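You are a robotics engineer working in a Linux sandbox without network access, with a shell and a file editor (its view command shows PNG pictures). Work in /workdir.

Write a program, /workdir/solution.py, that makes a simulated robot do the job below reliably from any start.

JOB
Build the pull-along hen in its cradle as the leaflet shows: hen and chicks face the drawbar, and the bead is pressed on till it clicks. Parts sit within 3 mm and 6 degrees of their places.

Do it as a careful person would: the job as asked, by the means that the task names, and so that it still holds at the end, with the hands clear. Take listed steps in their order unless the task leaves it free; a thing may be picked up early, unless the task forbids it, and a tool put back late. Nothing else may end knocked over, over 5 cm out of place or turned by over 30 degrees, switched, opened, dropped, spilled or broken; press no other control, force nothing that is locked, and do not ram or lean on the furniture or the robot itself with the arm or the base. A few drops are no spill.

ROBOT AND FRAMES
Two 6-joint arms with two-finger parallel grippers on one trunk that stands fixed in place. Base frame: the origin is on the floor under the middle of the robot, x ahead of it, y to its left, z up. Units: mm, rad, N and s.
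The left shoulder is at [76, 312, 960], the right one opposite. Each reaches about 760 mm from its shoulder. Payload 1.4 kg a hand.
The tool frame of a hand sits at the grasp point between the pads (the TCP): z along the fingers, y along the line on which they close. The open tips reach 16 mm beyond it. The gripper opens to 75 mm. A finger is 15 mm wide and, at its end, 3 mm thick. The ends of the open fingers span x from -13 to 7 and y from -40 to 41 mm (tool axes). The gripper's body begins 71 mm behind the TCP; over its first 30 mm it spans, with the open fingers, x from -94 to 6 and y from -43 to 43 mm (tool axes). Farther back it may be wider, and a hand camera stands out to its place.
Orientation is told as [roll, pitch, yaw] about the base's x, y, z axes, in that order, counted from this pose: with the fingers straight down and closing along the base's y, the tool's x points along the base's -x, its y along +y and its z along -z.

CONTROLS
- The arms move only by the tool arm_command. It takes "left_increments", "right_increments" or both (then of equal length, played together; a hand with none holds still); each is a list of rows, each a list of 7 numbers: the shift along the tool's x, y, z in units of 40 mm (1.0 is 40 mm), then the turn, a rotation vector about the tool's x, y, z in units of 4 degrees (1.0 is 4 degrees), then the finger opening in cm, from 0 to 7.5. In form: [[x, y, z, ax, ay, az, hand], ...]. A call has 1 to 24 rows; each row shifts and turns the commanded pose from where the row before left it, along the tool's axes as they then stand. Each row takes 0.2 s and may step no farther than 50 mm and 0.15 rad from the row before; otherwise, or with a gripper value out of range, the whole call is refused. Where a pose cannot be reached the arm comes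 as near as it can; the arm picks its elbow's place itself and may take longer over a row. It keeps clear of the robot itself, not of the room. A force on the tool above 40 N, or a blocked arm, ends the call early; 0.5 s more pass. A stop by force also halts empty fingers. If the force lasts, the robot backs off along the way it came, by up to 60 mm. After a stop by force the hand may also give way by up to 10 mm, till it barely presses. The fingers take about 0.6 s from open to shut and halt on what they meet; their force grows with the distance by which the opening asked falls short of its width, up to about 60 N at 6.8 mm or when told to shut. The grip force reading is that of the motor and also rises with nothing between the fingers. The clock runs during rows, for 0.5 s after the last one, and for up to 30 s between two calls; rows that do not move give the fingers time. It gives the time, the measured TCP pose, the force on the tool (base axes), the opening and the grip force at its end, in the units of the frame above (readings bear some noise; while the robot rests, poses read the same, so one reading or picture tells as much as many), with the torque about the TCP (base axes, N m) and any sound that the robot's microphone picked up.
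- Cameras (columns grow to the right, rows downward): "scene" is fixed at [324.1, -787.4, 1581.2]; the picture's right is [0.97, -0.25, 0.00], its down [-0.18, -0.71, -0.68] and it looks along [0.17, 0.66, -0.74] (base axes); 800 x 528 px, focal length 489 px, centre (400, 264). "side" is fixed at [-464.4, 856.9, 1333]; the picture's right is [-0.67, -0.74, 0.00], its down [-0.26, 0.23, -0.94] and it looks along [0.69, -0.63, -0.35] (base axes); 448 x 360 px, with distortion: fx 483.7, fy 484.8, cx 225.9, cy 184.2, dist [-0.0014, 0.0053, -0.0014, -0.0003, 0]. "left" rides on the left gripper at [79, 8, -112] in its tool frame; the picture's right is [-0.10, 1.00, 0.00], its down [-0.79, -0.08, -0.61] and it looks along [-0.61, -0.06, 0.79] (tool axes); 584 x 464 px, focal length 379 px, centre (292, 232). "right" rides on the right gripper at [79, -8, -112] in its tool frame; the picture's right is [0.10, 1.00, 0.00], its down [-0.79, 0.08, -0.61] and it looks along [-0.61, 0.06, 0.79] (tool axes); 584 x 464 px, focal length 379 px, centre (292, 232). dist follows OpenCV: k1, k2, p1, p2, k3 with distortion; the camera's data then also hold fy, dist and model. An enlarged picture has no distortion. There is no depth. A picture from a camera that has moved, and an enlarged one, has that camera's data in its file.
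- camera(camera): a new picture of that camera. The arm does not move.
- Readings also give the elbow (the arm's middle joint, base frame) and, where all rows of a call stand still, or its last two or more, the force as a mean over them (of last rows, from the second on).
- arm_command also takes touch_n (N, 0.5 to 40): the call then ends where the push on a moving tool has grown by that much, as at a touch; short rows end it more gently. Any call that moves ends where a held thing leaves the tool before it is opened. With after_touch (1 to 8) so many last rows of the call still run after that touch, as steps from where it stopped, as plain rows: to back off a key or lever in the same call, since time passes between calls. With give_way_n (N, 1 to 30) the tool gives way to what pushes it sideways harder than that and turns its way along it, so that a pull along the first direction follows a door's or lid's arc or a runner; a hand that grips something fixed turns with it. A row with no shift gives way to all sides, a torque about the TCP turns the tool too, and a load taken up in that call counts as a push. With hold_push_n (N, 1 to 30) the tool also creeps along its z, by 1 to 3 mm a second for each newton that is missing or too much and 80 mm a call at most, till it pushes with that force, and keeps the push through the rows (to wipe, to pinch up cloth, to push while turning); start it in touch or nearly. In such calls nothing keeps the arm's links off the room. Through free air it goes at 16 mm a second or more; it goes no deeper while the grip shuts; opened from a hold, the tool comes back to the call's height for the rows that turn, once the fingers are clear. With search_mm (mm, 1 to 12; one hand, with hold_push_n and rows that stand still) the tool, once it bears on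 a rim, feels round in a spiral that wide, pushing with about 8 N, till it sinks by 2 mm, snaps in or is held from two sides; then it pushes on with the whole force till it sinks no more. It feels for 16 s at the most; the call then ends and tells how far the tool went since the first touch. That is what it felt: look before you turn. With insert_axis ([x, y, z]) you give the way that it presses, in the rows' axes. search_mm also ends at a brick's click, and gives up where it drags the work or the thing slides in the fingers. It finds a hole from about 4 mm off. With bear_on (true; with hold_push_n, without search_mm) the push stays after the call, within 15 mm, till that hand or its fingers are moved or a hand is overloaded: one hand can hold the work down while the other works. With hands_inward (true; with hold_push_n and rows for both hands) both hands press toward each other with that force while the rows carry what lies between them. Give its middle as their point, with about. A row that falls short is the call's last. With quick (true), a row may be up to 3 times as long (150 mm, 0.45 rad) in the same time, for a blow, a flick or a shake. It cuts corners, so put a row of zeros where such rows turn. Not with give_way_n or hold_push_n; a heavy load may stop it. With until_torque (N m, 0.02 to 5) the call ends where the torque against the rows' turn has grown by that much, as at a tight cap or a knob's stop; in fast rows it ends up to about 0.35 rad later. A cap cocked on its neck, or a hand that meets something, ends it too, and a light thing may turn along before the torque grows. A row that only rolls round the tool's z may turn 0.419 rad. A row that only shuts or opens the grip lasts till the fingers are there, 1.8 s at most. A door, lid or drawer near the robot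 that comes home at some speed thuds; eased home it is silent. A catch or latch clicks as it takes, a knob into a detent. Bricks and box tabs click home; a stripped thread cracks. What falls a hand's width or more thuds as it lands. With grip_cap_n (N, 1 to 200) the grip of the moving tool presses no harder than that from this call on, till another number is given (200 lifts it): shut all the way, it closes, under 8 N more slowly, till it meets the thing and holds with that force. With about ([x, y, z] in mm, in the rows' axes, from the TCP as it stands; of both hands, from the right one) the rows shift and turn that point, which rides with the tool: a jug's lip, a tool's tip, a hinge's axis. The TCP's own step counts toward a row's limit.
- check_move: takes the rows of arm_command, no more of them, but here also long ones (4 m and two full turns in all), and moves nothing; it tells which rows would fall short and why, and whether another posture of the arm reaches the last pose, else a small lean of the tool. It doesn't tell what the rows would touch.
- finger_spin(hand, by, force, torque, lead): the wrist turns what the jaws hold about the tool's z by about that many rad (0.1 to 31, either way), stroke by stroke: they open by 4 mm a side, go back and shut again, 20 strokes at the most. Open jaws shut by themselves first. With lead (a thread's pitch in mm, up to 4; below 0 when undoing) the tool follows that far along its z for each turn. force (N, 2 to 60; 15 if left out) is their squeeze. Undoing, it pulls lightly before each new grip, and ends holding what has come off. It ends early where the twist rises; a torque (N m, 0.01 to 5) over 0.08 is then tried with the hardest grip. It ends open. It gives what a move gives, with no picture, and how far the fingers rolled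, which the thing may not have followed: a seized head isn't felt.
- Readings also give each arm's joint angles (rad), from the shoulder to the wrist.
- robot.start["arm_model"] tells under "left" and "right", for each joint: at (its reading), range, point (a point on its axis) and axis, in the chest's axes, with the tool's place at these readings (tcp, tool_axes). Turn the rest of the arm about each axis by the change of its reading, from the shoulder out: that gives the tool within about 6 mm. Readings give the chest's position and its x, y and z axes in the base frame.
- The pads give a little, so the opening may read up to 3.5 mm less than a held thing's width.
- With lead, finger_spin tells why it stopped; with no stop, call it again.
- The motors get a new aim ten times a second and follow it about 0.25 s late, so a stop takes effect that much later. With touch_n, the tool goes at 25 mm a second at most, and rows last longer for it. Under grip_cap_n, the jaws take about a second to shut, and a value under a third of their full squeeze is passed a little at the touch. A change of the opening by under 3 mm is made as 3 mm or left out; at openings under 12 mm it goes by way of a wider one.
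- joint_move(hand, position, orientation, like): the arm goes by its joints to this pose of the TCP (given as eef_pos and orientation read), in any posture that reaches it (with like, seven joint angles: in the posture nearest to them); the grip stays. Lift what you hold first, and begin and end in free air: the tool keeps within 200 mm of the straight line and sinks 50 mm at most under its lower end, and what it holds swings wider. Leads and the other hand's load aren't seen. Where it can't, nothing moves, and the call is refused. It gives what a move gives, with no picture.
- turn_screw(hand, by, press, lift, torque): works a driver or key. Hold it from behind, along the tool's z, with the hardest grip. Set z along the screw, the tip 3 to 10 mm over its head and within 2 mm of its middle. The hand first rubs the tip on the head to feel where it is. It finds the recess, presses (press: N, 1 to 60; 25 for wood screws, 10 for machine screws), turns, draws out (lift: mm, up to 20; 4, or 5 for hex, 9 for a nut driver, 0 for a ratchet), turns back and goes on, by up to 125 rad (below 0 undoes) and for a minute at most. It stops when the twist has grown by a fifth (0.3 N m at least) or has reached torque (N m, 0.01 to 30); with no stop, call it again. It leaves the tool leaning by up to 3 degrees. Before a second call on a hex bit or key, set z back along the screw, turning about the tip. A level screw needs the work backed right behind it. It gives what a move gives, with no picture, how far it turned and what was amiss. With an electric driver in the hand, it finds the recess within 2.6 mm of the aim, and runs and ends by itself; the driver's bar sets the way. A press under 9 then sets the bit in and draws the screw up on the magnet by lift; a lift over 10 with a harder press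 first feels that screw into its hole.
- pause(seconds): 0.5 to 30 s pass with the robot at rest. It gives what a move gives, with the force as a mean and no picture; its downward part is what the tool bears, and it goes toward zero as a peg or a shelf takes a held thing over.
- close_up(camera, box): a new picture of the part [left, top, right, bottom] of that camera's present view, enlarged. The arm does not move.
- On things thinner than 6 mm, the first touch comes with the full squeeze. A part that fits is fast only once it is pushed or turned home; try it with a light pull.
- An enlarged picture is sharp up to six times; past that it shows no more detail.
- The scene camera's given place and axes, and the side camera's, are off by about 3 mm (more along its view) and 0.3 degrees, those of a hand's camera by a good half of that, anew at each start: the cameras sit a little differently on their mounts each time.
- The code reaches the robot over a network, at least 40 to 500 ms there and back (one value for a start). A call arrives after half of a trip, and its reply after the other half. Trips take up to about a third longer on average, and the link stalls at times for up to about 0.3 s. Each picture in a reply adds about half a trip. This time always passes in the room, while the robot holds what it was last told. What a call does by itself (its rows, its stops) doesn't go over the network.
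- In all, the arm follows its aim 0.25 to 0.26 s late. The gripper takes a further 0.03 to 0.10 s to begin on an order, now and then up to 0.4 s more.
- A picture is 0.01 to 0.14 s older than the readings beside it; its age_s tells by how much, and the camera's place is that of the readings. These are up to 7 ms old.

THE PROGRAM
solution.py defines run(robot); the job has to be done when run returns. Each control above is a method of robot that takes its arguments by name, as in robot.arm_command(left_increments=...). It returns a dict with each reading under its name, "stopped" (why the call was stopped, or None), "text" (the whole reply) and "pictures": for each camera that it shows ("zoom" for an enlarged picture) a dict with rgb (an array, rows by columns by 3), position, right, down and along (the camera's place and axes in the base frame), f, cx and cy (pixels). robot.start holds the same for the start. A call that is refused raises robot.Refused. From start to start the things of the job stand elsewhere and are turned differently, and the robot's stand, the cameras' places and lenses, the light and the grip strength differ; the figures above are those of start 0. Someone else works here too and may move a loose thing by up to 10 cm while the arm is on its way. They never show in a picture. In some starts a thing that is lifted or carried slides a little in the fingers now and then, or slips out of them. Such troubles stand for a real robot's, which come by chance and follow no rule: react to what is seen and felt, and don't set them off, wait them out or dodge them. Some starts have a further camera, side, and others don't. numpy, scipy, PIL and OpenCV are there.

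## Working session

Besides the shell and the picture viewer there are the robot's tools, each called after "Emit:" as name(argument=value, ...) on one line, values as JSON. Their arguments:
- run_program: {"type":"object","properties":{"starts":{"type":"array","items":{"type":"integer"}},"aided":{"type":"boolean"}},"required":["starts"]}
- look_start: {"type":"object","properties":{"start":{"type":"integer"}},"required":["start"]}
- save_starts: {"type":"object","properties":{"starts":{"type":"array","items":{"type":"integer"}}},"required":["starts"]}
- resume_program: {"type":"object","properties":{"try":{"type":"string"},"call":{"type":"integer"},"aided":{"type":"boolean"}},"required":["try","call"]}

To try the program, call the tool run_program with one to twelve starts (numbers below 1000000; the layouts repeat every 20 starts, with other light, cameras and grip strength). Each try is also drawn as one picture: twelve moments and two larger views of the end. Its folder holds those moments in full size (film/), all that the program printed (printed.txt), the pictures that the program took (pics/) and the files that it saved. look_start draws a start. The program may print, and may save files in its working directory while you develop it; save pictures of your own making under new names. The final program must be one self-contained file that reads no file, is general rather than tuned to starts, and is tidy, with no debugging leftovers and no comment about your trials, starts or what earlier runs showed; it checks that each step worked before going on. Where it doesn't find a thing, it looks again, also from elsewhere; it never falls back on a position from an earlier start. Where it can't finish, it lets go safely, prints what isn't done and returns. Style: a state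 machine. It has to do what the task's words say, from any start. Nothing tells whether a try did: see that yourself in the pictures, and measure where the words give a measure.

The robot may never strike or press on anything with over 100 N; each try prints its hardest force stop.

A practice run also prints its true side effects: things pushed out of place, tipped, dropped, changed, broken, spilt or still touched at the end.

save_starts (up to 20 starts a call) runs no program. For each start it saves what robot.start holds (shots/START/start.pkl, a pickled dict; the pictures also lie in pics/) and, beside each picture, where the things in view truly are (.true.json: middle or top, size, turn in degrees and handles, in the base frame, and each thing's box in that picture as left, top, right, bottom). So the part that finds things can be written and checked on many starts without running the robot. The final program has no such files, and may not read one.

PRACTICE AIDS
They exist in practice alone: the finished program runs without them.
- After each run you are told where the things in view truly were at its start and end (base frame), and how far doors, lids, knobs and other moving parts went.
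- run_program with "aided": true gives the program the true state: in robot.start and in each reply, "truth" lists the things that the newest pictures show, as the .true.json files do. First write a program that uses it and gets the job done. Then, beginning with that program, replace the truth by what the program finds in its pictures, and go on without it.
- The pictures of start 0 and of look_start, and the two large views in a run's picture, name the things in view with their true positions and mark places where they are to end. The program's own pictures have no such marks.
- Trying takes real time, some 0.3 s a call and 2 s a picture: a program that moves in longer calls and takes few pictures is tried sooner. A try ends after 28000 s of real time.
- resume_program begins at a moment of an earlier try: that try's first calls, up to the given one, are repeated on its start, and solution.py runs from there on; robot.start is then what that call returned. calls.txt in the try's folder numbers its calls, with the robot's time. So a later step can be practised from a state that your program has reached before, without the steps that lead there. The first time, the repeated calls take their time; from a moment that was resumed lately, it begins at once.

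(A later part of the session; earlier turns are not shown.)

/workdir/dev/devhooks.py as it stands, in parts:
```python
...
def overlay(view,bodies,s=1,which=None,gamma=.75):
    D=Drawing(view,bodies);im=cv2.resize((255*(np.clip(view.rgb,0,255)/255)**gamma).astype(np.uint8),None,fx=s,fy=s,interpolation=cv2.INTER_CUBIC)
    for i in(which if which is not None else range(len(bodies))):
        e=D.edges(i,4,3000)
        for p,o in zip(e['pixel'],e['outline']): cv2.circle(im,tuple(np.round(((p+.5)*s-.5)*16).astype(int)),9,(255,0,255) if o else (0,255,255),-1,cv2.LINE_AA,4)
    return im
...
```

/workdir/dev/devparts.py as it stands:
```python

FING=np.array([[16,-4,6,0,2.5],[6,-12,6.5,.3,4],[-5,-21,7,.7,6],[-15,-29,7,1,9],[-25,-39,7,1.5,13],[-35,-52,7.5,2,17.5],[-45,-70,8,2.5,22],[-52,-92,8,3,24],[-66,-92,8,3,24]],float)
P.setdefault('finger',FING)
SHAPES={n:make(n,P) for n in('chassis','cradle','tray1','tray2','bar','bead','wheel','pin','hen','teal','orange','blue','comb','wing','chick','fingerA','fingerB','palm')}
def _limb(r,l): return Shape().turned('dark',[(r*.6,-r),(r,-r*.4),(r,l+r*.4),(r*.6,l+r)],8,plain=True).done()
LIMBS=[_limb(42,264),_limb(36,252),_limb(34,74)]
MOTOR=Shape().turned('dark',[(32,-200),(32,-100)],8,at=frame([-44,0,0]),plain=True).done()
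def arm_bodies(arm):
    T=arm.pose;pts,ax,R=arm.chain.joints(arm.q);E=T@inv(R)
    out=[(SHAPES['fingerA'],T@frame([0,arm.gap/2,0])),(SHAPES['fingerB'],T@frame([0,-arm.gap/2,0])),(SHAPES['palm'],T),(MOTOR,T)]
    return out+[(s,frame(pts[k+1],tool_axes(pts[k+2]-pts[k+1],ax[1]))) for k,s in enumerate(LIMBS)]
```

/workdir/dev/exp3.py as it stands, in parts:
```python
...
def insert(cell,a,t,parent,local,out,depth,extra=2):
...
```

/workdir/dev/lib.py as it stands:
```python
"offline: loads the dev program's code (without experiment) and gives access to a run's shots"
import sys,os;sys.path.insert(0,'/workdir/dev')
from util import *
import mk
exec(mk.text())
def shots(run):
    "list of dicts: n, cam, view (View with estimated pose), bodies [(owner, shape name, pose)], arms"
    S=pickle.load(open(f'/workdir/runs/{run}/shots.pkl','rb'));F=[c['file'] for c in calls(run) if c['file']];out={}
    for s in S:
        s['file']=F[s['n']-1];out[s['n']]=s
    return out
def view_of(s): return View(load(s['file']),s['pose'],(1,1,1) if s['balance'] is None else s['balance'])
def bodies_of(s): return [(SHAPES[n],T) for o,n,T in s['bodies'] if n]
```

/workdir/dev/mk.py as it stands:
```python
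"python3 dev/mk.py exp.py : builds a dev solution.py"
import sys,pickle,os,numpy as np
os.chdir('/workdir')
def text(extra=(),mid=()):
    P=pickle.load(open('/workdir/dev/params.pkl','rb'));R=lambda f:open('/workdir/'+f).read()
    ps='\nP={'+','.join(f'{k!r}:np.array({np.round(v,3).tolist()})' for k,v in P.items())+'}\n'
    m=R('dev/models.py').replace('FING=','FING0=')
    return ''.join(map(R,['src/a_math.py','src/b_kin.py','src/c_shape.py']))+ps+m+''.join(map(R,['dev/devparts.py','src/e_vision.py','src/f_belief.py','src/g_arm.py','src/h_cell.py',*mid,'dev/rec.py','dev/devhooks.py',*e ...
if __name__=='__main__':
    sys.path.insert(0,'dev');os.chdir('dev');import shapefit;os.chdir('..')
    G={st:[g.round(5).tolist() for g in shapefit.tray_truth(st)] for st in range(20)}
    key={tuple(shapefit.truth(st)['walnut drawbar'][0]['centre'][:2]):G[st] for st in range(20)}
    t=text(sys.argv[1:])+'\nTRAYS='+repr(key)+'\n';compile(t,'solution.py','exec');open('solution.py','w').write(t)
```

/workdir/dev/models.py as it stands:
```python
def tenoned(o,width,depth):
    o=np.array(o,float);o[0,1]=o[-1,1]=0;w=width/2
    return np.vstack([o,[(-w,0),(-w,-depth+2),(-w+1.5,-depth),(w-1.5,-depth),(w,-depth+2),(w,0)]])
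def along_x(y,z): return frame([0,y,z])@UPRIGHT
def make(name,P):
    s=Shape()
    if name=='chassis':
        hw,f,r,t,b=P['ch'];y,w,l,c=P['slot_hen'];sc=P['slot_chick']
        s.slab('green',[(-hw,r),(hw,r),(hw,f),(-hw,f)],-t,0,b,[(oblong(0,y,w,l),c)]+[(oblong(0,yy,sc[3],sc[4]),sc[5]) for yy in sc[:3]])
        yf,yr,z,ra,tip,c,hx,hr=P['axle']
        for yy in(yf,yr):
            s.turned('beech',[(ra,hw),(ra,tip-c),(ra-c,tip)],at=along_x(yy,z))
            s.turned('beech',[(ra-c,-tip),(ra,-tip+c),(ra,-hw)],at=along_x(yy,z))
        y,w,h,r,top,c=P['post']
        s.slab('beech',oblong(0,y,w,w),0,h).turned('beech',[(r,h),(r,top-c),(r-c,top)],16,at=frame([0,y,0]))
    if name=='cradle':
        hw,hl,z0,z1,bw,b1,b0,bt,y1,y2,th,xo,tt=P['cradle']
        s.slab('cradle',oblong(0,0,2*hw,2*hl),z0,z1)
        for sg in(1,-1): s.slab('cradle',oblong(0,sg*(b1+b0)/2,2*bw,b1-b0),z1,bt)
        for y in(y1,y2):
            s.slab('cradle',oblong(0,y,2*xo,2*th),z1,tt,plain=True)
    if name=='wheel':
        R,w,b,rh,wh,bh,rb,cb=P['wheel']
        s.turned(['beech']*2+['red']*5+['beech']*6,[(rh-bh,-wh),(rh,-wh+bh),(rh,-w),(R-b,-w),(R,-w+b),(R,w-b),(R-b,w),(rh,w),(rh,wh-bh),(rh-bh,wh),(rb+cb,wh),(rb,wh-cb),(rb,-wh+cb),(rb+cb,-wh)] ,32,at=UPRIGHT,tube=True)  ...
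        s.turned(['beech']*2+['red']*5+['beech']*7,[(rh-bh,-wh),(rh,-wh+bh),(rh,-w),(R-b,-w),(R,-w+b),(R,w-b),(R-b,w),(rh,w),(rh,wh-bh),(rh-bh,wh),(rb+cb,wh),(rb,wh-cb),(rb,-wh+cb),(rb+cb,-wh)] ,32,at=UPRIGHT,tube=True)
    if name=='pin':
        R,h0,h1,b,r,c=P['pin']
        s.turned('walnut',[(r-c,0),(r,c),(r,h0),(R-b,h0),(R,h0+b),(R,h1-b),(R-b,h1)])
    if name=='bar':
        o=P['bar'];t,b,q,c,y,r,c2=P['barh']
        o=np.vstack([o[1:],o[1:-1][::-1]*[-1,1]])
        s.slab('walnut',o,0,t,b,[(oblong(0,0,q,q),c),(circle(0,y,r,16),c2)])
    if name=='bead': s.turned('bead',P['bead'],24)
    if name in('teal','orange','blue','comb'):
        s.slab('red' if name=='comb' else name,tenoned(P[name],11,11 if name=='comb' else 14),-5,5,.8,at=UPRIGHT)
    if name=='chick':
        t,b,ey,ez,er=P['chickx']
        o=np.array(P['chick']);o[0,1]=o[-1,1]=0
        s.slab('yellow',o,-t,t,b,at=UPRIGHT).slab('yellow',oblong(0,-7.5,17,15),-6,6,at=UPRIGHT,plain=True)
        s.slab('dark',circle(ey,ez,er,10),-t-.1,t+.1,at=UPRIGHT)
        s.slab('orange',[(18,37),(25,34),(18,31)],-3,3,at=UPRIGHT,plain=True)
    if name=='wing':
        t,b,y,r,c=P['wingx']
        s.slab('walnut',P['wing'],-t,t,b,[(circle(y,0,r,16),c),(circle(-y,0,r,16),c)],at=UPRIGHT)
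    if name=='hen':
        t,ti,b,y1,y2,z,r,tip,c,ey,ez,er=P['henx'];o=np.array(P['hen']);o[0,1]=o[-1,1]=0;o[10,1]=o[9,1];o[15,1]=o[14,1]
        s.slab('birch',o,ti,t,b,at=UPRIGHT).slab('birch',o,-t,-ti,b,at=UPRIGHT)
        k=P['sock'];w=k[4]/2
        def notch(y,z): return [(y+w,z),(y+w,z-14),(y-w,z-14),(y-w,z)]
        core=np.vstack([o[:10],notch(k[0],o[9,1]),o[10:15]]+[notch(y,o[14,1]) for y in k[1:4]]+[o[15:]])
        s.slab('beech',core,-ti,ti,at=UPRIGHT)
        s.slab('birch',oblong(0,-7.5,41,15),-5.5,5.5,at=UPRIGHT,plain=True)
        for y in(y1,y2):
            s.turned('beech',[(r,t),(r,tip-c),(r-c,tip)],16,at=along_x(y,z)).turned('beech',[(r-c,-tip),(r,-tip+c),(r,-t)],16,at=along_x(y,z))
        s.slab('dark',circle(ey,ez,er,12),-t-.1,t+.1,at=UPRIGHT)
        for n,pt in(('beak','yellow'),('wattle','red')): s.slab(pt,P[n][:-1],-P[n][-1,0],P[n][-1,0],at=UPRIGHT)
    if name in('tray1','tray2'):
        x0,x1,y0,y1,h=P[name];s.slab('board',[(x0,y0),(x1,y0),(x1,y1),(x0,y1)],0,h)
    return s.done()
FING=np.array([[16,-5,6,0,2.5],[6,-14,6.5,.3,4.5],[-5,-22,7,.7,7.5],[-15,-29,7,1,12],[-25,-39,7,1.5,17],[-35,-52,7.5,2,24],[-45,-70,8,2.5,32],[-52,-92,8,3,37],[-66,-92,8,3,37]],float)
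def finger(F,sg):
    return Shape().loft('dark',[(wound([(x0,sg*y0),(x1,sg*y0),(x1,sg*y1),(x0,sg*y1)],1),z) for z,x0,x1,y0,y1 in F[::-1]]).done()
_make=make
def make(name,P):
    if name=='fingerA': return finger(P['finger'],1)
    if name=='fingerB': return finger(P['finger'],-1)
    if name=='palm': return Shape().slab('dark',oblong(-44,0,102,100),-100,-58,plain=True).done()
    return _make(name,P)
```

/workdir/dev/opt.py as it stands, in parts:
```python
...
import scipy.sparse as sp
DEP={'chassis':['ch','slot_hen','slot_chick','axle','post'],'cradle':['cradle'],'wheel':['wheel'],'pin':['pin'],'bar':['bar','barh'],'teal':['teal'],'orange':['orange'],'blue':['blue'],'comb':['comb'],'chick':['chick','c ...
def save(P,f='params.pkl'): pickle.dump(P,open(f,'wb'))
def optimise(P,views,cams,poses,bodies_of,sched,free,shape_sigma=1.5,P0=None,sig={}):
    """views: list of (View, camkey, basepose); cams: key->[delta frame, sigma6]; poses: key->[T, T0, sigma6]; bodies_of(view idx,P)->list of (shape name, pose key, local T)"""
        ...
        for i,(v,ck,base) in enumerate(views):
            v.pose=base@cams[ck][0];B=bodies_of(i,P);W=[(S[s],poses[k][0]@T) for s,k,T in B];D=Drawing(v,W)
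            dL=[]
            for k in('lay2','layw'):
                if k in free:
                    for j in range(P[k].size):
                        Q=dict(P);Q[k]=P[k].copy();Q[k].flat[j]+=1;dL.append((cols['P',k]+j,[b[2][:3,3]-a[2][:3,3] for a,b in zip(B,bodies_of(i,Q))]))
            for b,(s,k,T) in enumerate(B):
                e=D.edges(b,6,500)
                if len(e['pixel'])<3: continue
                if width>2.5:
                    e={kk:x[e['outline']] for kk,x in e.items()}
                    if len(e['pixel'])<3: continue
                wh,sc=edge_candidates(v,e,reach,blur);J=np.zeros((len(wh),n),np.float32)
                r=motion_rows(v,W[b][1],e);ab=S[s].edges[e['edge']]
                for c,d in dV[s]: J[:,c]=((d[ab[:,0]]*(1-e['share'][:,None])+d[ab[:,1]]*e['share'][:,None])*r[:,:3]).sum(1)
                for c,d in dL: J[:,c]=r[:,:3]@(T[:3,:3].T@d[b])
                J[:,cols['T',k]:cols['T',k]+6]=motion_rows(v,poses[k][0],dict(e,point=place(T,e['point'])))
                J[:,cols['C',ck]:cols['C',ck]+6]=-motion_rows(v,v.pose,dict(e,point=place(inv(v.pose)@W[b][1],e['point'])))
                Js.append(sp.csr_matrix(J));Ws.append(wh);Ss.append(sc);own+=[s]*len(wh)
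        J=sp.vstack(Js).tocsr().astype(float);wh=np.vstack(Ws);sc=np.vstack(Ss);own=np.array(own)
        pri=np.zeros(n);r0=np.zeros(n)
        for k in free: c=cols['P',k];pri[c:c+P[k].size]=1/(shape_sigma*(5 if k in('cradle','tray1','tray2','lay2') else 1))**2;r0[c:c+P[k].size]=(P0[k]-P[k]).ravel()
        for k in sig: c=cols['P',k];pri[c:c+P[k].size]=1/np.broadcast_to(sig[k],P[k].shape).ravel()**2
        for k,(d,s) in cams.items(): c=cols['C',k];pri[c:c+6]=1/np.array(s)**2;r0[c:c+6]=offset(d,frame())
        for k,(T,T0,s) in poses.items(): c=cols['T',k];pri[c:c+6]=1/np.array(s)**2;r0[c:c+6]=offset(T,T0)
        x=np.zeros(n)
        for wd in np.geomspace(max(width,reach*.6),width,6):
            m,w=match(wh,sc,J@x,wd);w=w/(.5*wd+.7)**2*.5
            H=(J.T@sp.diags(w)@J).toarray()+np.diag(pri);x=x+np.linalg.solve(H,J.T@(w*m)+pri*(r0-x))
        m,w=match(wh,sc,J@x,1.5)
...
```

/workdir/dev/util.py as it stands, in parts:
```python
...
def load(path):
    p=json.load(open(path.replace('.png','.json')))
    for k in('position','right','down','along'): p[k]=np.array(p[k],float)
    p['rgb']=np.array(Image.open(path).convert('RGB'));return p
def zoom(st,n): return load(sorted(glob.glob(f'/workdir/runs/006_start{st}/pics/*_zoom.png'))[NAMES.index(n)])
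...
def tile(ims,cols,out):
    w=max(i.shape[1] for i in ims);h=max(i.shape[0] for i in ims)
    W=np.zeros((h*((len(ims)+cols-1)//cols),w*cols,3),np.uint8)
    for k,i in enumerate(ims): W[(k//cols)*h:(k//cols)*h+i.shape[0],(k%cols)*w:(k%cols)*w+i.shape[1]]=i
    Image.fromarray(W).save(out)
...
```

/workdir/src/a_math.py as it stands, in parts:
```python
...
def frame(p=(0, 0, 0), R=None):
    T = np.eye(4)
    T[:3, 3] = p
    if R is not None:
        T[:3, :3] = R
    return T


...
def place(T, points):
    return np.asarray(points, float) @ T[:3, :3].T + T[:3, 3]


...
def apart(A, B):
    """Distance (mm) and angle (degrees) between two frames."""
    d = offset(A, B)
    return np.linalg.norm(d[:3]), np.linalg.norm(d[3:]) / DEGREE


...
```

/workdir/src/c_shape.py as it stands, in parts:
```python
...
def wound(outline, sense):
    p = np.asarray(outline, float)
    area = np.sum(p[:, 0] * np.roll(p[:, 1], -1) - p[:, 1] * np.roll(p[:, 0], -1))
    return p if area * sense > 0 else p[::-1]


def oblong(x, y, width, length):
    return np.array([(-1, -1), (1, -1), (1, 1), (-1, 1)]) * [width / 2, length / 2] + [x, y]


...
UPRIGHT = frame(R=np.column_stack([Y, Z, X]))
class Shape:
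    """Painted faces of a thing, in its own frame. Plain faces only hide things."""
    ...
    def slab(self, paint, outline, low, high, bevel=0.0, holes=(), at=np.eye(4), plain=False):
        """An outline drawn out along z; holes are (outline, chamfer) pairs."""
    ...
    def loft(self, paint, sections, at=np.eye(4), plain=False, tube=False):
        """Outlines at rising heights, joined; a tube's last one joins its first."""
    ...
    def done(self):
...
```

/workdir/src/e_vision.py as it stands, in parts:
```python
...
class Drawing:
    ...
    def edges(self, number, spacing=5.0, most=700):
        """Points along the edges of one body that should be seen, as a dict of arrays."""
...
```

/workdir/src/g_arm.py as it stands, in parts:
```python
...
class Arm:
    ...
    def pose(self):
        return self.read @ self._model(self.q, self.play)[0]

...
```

View /tmp/a.png

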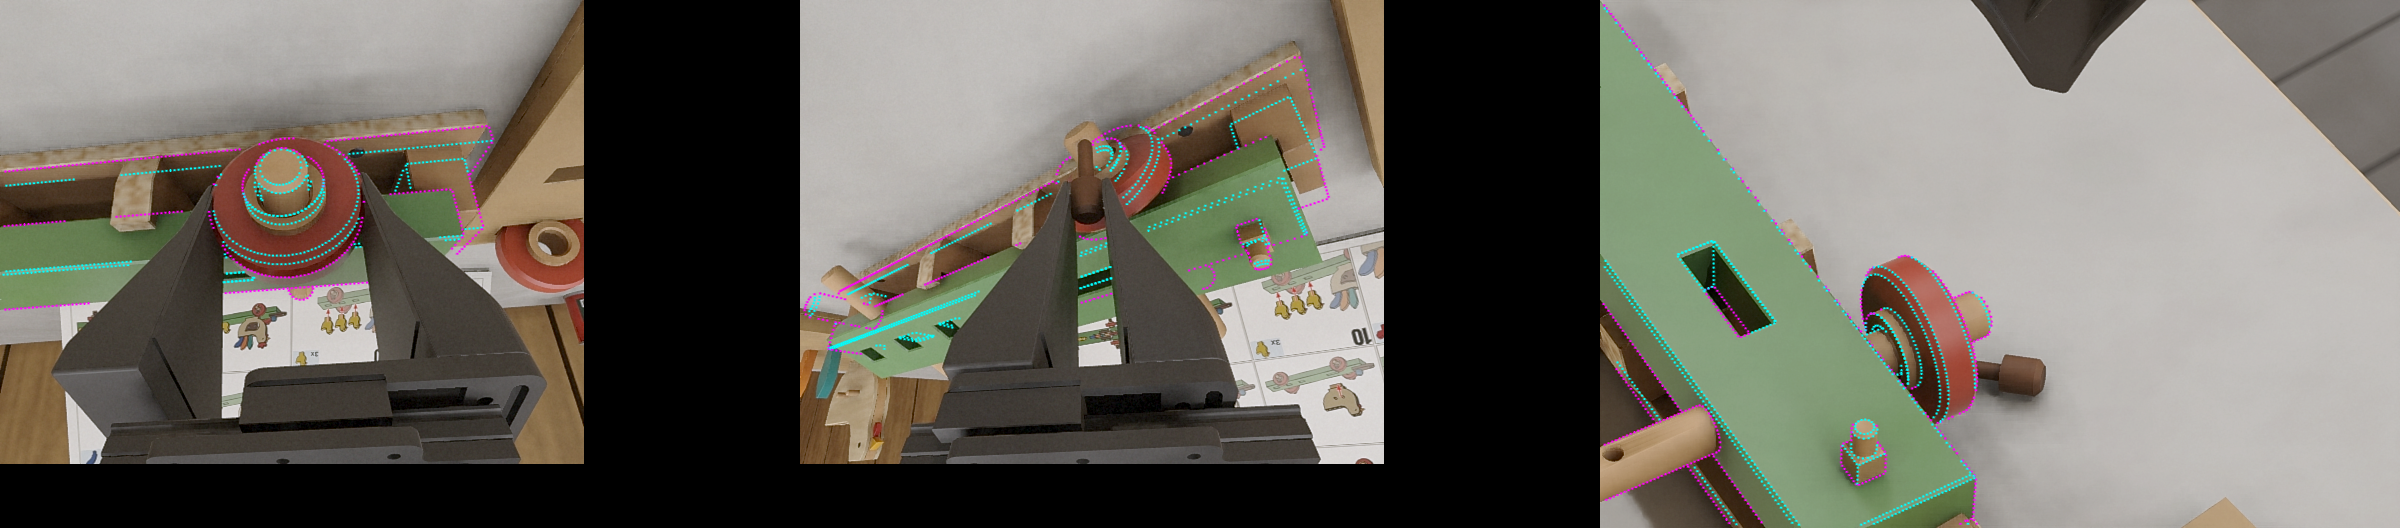

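```bash
cd /workdir
cd dev; cat > /tmp/t.py <<'E'
import sys;sys.path.insert(0,'/workdir/dev')
from lib import *
g=lambda im:(255*(im/255.)**.7).astype(np.uint8)
ims=[g(zoom(2,'ch0')['rgb']),g(zoom(13,'ch1')['rgb']),g(zoom(5,'ch3')['rgb']),g(zoom(15,'ch2')['rgb'])]
tile([cv2.resize(i,(720,475)) for i in ims],2,'/tmp/a.png')
E
python3 /tmp/t.py
```

```text
(no output)
```

View /tmp/a.png

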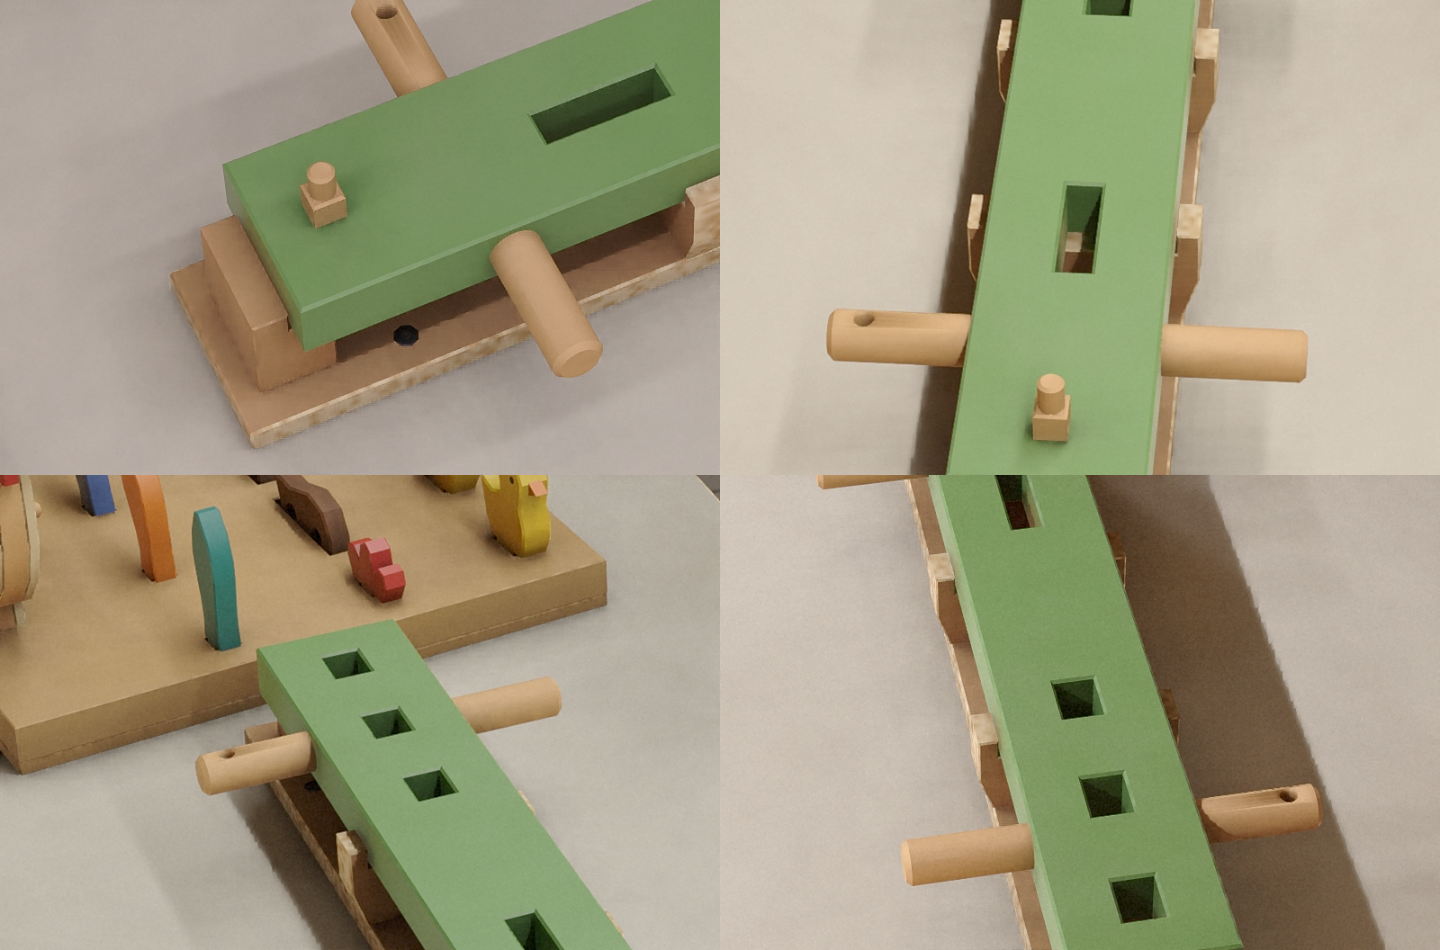

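```bash
cd /workdir/dev && python3 - <<'E'
import pickle,numpy as np,re
P=pickle.load(open('params.pkl','rb'));pickle.dump(P,open('params_v1.pkl','wb'))
P['pin']=np.array([6.5,18.5,34.5,2,2.9,1.2,.5]);P['ten_feather']=np.array([11,14,1.5,2.]);P['ten_comb']=np.array([11,11,1.5,2.]);P['ten_chick']=np.array([17.5,16,1.5,2.]);P['ten_hen']=np.array([41.5,16,1.5,2,6.2])
P['wingx']=np.array([5,1,13,4.2,.5]);P['wheel'][5]=.5;P['slot_hen'][3]=.8;P['barh'][[1,3,6]]=.5;P['cbeak']=np.array([[18,38],[25,35],[18,31.5],[3,0]]);P['flat']=np.array([5,.8])
P['bar']=np.array([[14,-15.5],[12,42.1],[10.4,48.1],[6,52.5],[0,54.1]])
pickle.dump(P,open('params.pkl','wb'))
s=open('models.py').read()
s=s[:s.index('FING=')]+'''def finger(F,sg):
    return Shape().loft('dark',[(wound([(x0,sg*y0),(x1,sg*y0),(x1,sg*y1),(x0,sg*y1)],1),z) for z,x0,x1,y0,y1 in F[::-1]]).done()
'''
s=s.replace("def tenoned(o,width,depth):","def tenoned(o,width,depth,cy,cz):").replace("[(-w,0),(-w,-depth+2),(-w+1.5,-depth),(w-1.5,-depth),(w,-depth+2),(w,0)]","[(-w,0),(-w,-depth+cz),(-w+cy,-depth),(w-cy,-depth),(w,-depth+cz),(w,0)]")
s=s.replace("    s=Shape()\n","    s=Shape()\n    if name=='fingerA': return finger(P['finger'],1)\n    if name=='fingerB': return finger(P['finger'],-1)\n    if name=='palm': return Shape().slab('dark',oblong(-44,0,102,100),-100,-58,plain=True).done()\n")
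s=re.sub(r".*if False else None\n","",s)
s=s.replace("R,h0,h1,b,r,c=P['pin']","R,h0,h1,b,r,c,b0=P['pin']").replace("(R-b,h0),(R,h0+b)","(R-b0,h0),(R,h0+b0)")
s=s.replace("tenoned(P[name],11,11 if name=='comb' else 14),-5,5,.8,","tenoned(P[name],*P['ten_comb' if name=='comb' else 'ten_feather']),-P['flat'][0],P['flat'][0],P['flat'][1],")
s=s.replace("s.slab('yellow',o,-t,t,b,at=UPRIGHT).slab('yellow',oblong(0,-7.5,17,15),-6,6,at=UPRIGHT,plain=True)","s.slab('yellow',tenoned(o,*P['ten_chick']),-t,t,b,at=UPRIGHT)")
s=s.replace("s.slab('orange',[(18,37),(25,34),(18,31)],-3,3,at=UPRIGHT,plain=True)","s.slab('orange',P['cbeak'][:3],-P['cbeak'][3,0],P['cbeak'][3,0],at=UPRIGHT)")
s=s.replace("o=np.vstack([o[1:],o[1:-1][::-1]*[-1,1]])","o=np.vstack([o,o[:-1][::-1]*[-1,1]])")
s=s.replace("s.slab('birch',oblong(0,-7.5,41,15),-5.5,5.5,at=UPRIGHT,plain=True)","k=P['ten_hen'];s.slab('beech',tenoned([(0,0)],*k[:4])[1:],-k[4],k[4],at=UPRIGHT,plain=True)")
open('models.py','w').write(s)
s=open('opt.py').read()
s=s.replace("'teal':['teal'],'orange':['orange'],'blue':['blue'],'comb':['comb'],'chick':['chick','chickx']","'teal':['teal','ten_feather','flat'],'orange':['orange','ten_feather','flat'],'blue':['blue','ten_feather','flat'],'comb':['comb','ten_comb','flat'],'chick':['chick','chickx','ten_chick','cbeak']").replace("'beak','wattle']","'beak','wattle','ten_hen']")
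s=s.replace("shape_sigma*(5 if k in('cradle','tray1','tray2','lay2') else 1)","shape_sigma*(3 if k in('cradle','tray1','tray2','lay2') else 1)")
s=s.replace("                e=D.edges(b,6,500)\n","                if s in('palm','fingerA','fingerB') and 'finger' not in free: continue\n                e=D.edges(b,6,500)\n")
open('opt.py','w').write(s)
s=open('devparts.py').read();s=s[s.index('SHAPES='):];open('devparts.py','w').write('\n'+s)
E
cat > refit.py <<'E'
"refit shapes from the shots of runs: refit([(run,[shot numbers])],free)"
from opt import *
r=np.radians
def gather(sets):
    views=[];cams={};poses={'fixed':[frame(),frame(),[1e-3]*3+[1e-5]*3]};meta=[]
    for run,ns,*skip in sets:
        S=shots(run);last={}
        for n in ns:
            if n not in S: continue
            s=S[n];v=view_of(s);cams[run,n]=[frame(),[1,1,1,r(.2),r(.2),r(.2)] if s['cam']!='scene' else [3,3,5,r(.3),r(.3),r(.3)]];views.append((v,(run,n),v.pose.copy()));B=[]
            for i,(o,k,T) in enumerate(s['bodies']):
                if not k or (skip and (k,n) in skip[0]): continue
                if o in('left','right'):
                    if o==s['cam']: B.append((k,'fixed',T))
                    continue
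                held=any(np.linalg.norm(place(T,SHAPES[k].middle)-a['pose'][:3,3])<(70 if k=='hen' else 28) and a['gap']<60 for a in s['arms'].values()) and k not in('chassis','cradle','tray1','tray2')
                if i not in last or held or last[i][1] or apart(poses[last[i][0]][1],T)[0]>2 or apart(poses[last[i][0]][1],T)[1]>2:
                    key=(run,i,n);poses[key]=[T,T,[1,1,.1,1e-4,1e-4,r(.5)] if k in('tray1','tray2','cradle') else [1,1,1,r(2),r(2),r(2)]]
                else: key=last[i][0]
                last[i]=(key,held);B.append((k,key,frame()))
            meta.append(B)
    return views,cams,poses,meta
def show(views,cams,poses,meta,P,keys,cols=3,s=1):
    Sh={n:make(n,P) for n in SHAPES};ims=[]
    for key in keys:
        i=[v[1] for v in views].index(key);v,ck,base=views[i];v.pose=base@cams[ck][0];im=overlay(v,[(Sh[s],poses[k][0]@T) for s,k,T in meta[i]],gamma=.7);ims.append(cv2.resize(im,(584,int(584*im.shape[0]/im.shape[1]))))
    tile(ims,cols,'/tmp/a.png')
E
cat > /tmp/t.py <<'E'
import sys;sys.path.insert(0,'/workdir/dev')
from refit import *
run='010_start7'
views,cams,poses,meta=gather([(run,[1,2,3,4,5,6,7,9,11,17,27,28,29,30,32,35,36,37,38,40,67,68,69,70,72,75,76,77,78,80])])
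P0={k:v.copy() for k,v in P.items()};bo=lambda i,P:meta[i]
optimise(P,views,cams,poses,bo,[(14,1.5,4),(8,1.5,3)],['cradle'],P0=P0)
free=[k for k in P if k not in('finger','lay2','layw')]
optimise(P,views,cams,poses,bo,[(6,1,2),(4,1,1.5),(3,1,1),(3,1,1)],free,P0=P0,shape_sigma=.5,sig={'bead':1.5,'ten_chick':1.5,'cbeak':1.5,'wing':1,'wingx':.5})
for k in free:
    if np.abs(P[k]-P0[k]).max()>.25: print(k,np.round(P[k],1).tolist(),'max change %.1f'%np.abs(P[k]-P0[k]).max())
pickle.dump(P,open('/tmp/P.pkl','wb'))
show(views,cams,poses,meta,P,[(run,n) for n in(3,30,72,80,6,78)])
E
time python3 /tmp/t.py
```

```text
14 4 bar:0.78 bead:0.05 blue:0.97 chassis:0.91 chick:0.84 comb:0.79 cradle:0.91 hen:0.82 orange:0.91 pin:0.71 teal:0.90 tray1:0.99 tray2:0.99 wheel:0.78 wing:0.79
8 3 bar:0.90 bead:0.17 blue:0.98 chassis:0.93 chick:0.84 comb:0.83 cradle:0.95 hen:0.84 orange:0.92 pin:0.76 teal:0.91 tray1:1.00 tray2:0.99 wheel:0.86 wing:0.81
6 2 bar:0.97 bead:0.39 blue:0.86 chassis:0.87 chick:0.84 comb:0.76 cradle:0.91 hen:0.79 orange:0.86 pin:0.92 teal:0.71 tray1:0.99 tray2:0.99 wheel:0.89 wing:0.84
4 1.5 bar:0.96 bead:0.55 blue:0.86 chassis:0.88 chick:0.84 comb:0.79 cradle:0.91 hen:0.81 orange:0.90 pin:0.94 teal:0.72 tray1:0.98 tray2:0.99 wheel:0.91 wing:0.85
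3 1 bar:0.96 bead:0.61 blue:0.87 chassis:0.87 chick:0.85 comb:0.81 cradle:0.91 hen:0.82 orange:0.88 pin:0.94 teal:0.70 tray1:0.98 tray2:0.99 wheel:0.91 wing:0.85
3 1 bar:0.96 bead:0.66 blue:0.87 chassis:0.87 chick:0.84 comb:0.80 cradle:0.91 hen:0.81 orange:0.87 pin:0.94 teal:0.72 tray1:0.99 tray2:0.99 wheel:0.92 wing:0.85
cradle [31.3, 194.5, -57.2, -48.4, 19.3, 186.8, 161.7, -14.4, 24.0, -62.0, 8.0, 38.0, -10.0] max change 1.7
wheel [28.0, 7.0, 2.0, 14.1, 12.0, 0.0, 8.5, 1.3] max change 0.5
pin [6.5, 19.2, 34.2, 2.0, 3.0, 1.0, 1.0] max change 0.7
bar [[14.0, -15.8], [11.9, 42.1], [10.4, 48.1], [6.0, 52.6], [-0.0, 54.1]] max change 0.3
barh [8.9, 0.1, 10.9, 0.3, 42.3, 4.0, 0.2] max change 0.4
blue [[6.2, 1.5], [3.5, 12.6], [-0.2, 23.5], [-3.8, 30.8], [-10.7, 38.1], [-21.1, 41.7], [-32.3, 39.8], [-33.6, 36.1], [-29.5, 28.8], [-24.3, 22.5], [-13.9, 14.5], [-9.9, 8.0], [-9.0, 1.5]] max change 0.3
chick [[9.7, 1.0], [17.6, 6.2], [18.9, 16.2], [15.9, 24.5], [18.2, 33.8], [18.7, 37.7], [14.4, 44.4], [6.7, 46.5], [-0.3, 42.9], [-3.1, 35.6], [-2.2, 26.5], [-11.0, 23.5], [-21.2, 26.6], [-18.9, 16.6], [-16.9, 8.3], [-11.7, 1.0]] max change 0.5
wing [[27.8, -6.5], [28.4, 3.4], [21.4, 14.5], [7.4, 17.6], [-12.4, 11.7], [-29.6, 12.6], [-22.9, -4.2], [-11.7, -15.5], [5.3, -18.0], [20.3, -14.5]] max change 0.9
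wingx [5.0, 1.1, 13.0, 3.4, -0.0] max change 0.8
tray1 [-105.3, 94.8, -142.0, 48.1, 16.8] max change 0.3
tray2 [-244.4, 26.0, -111.5, 98.4, 21.9] max change 0.3
ten_comb [11.4, 10.9, 1.4, 1.9] max change 0.4
ten_chick [17.2, 15.6, 1.5, 1.8] max change 0.4
cbeak [[18.1, 38.2], [24.9, 34.9], [18.0, 32.4], [3.0, 0.0]] max change 0.9
real	0m23.845s
user	0m23.662s
sys	0m0.236s
```

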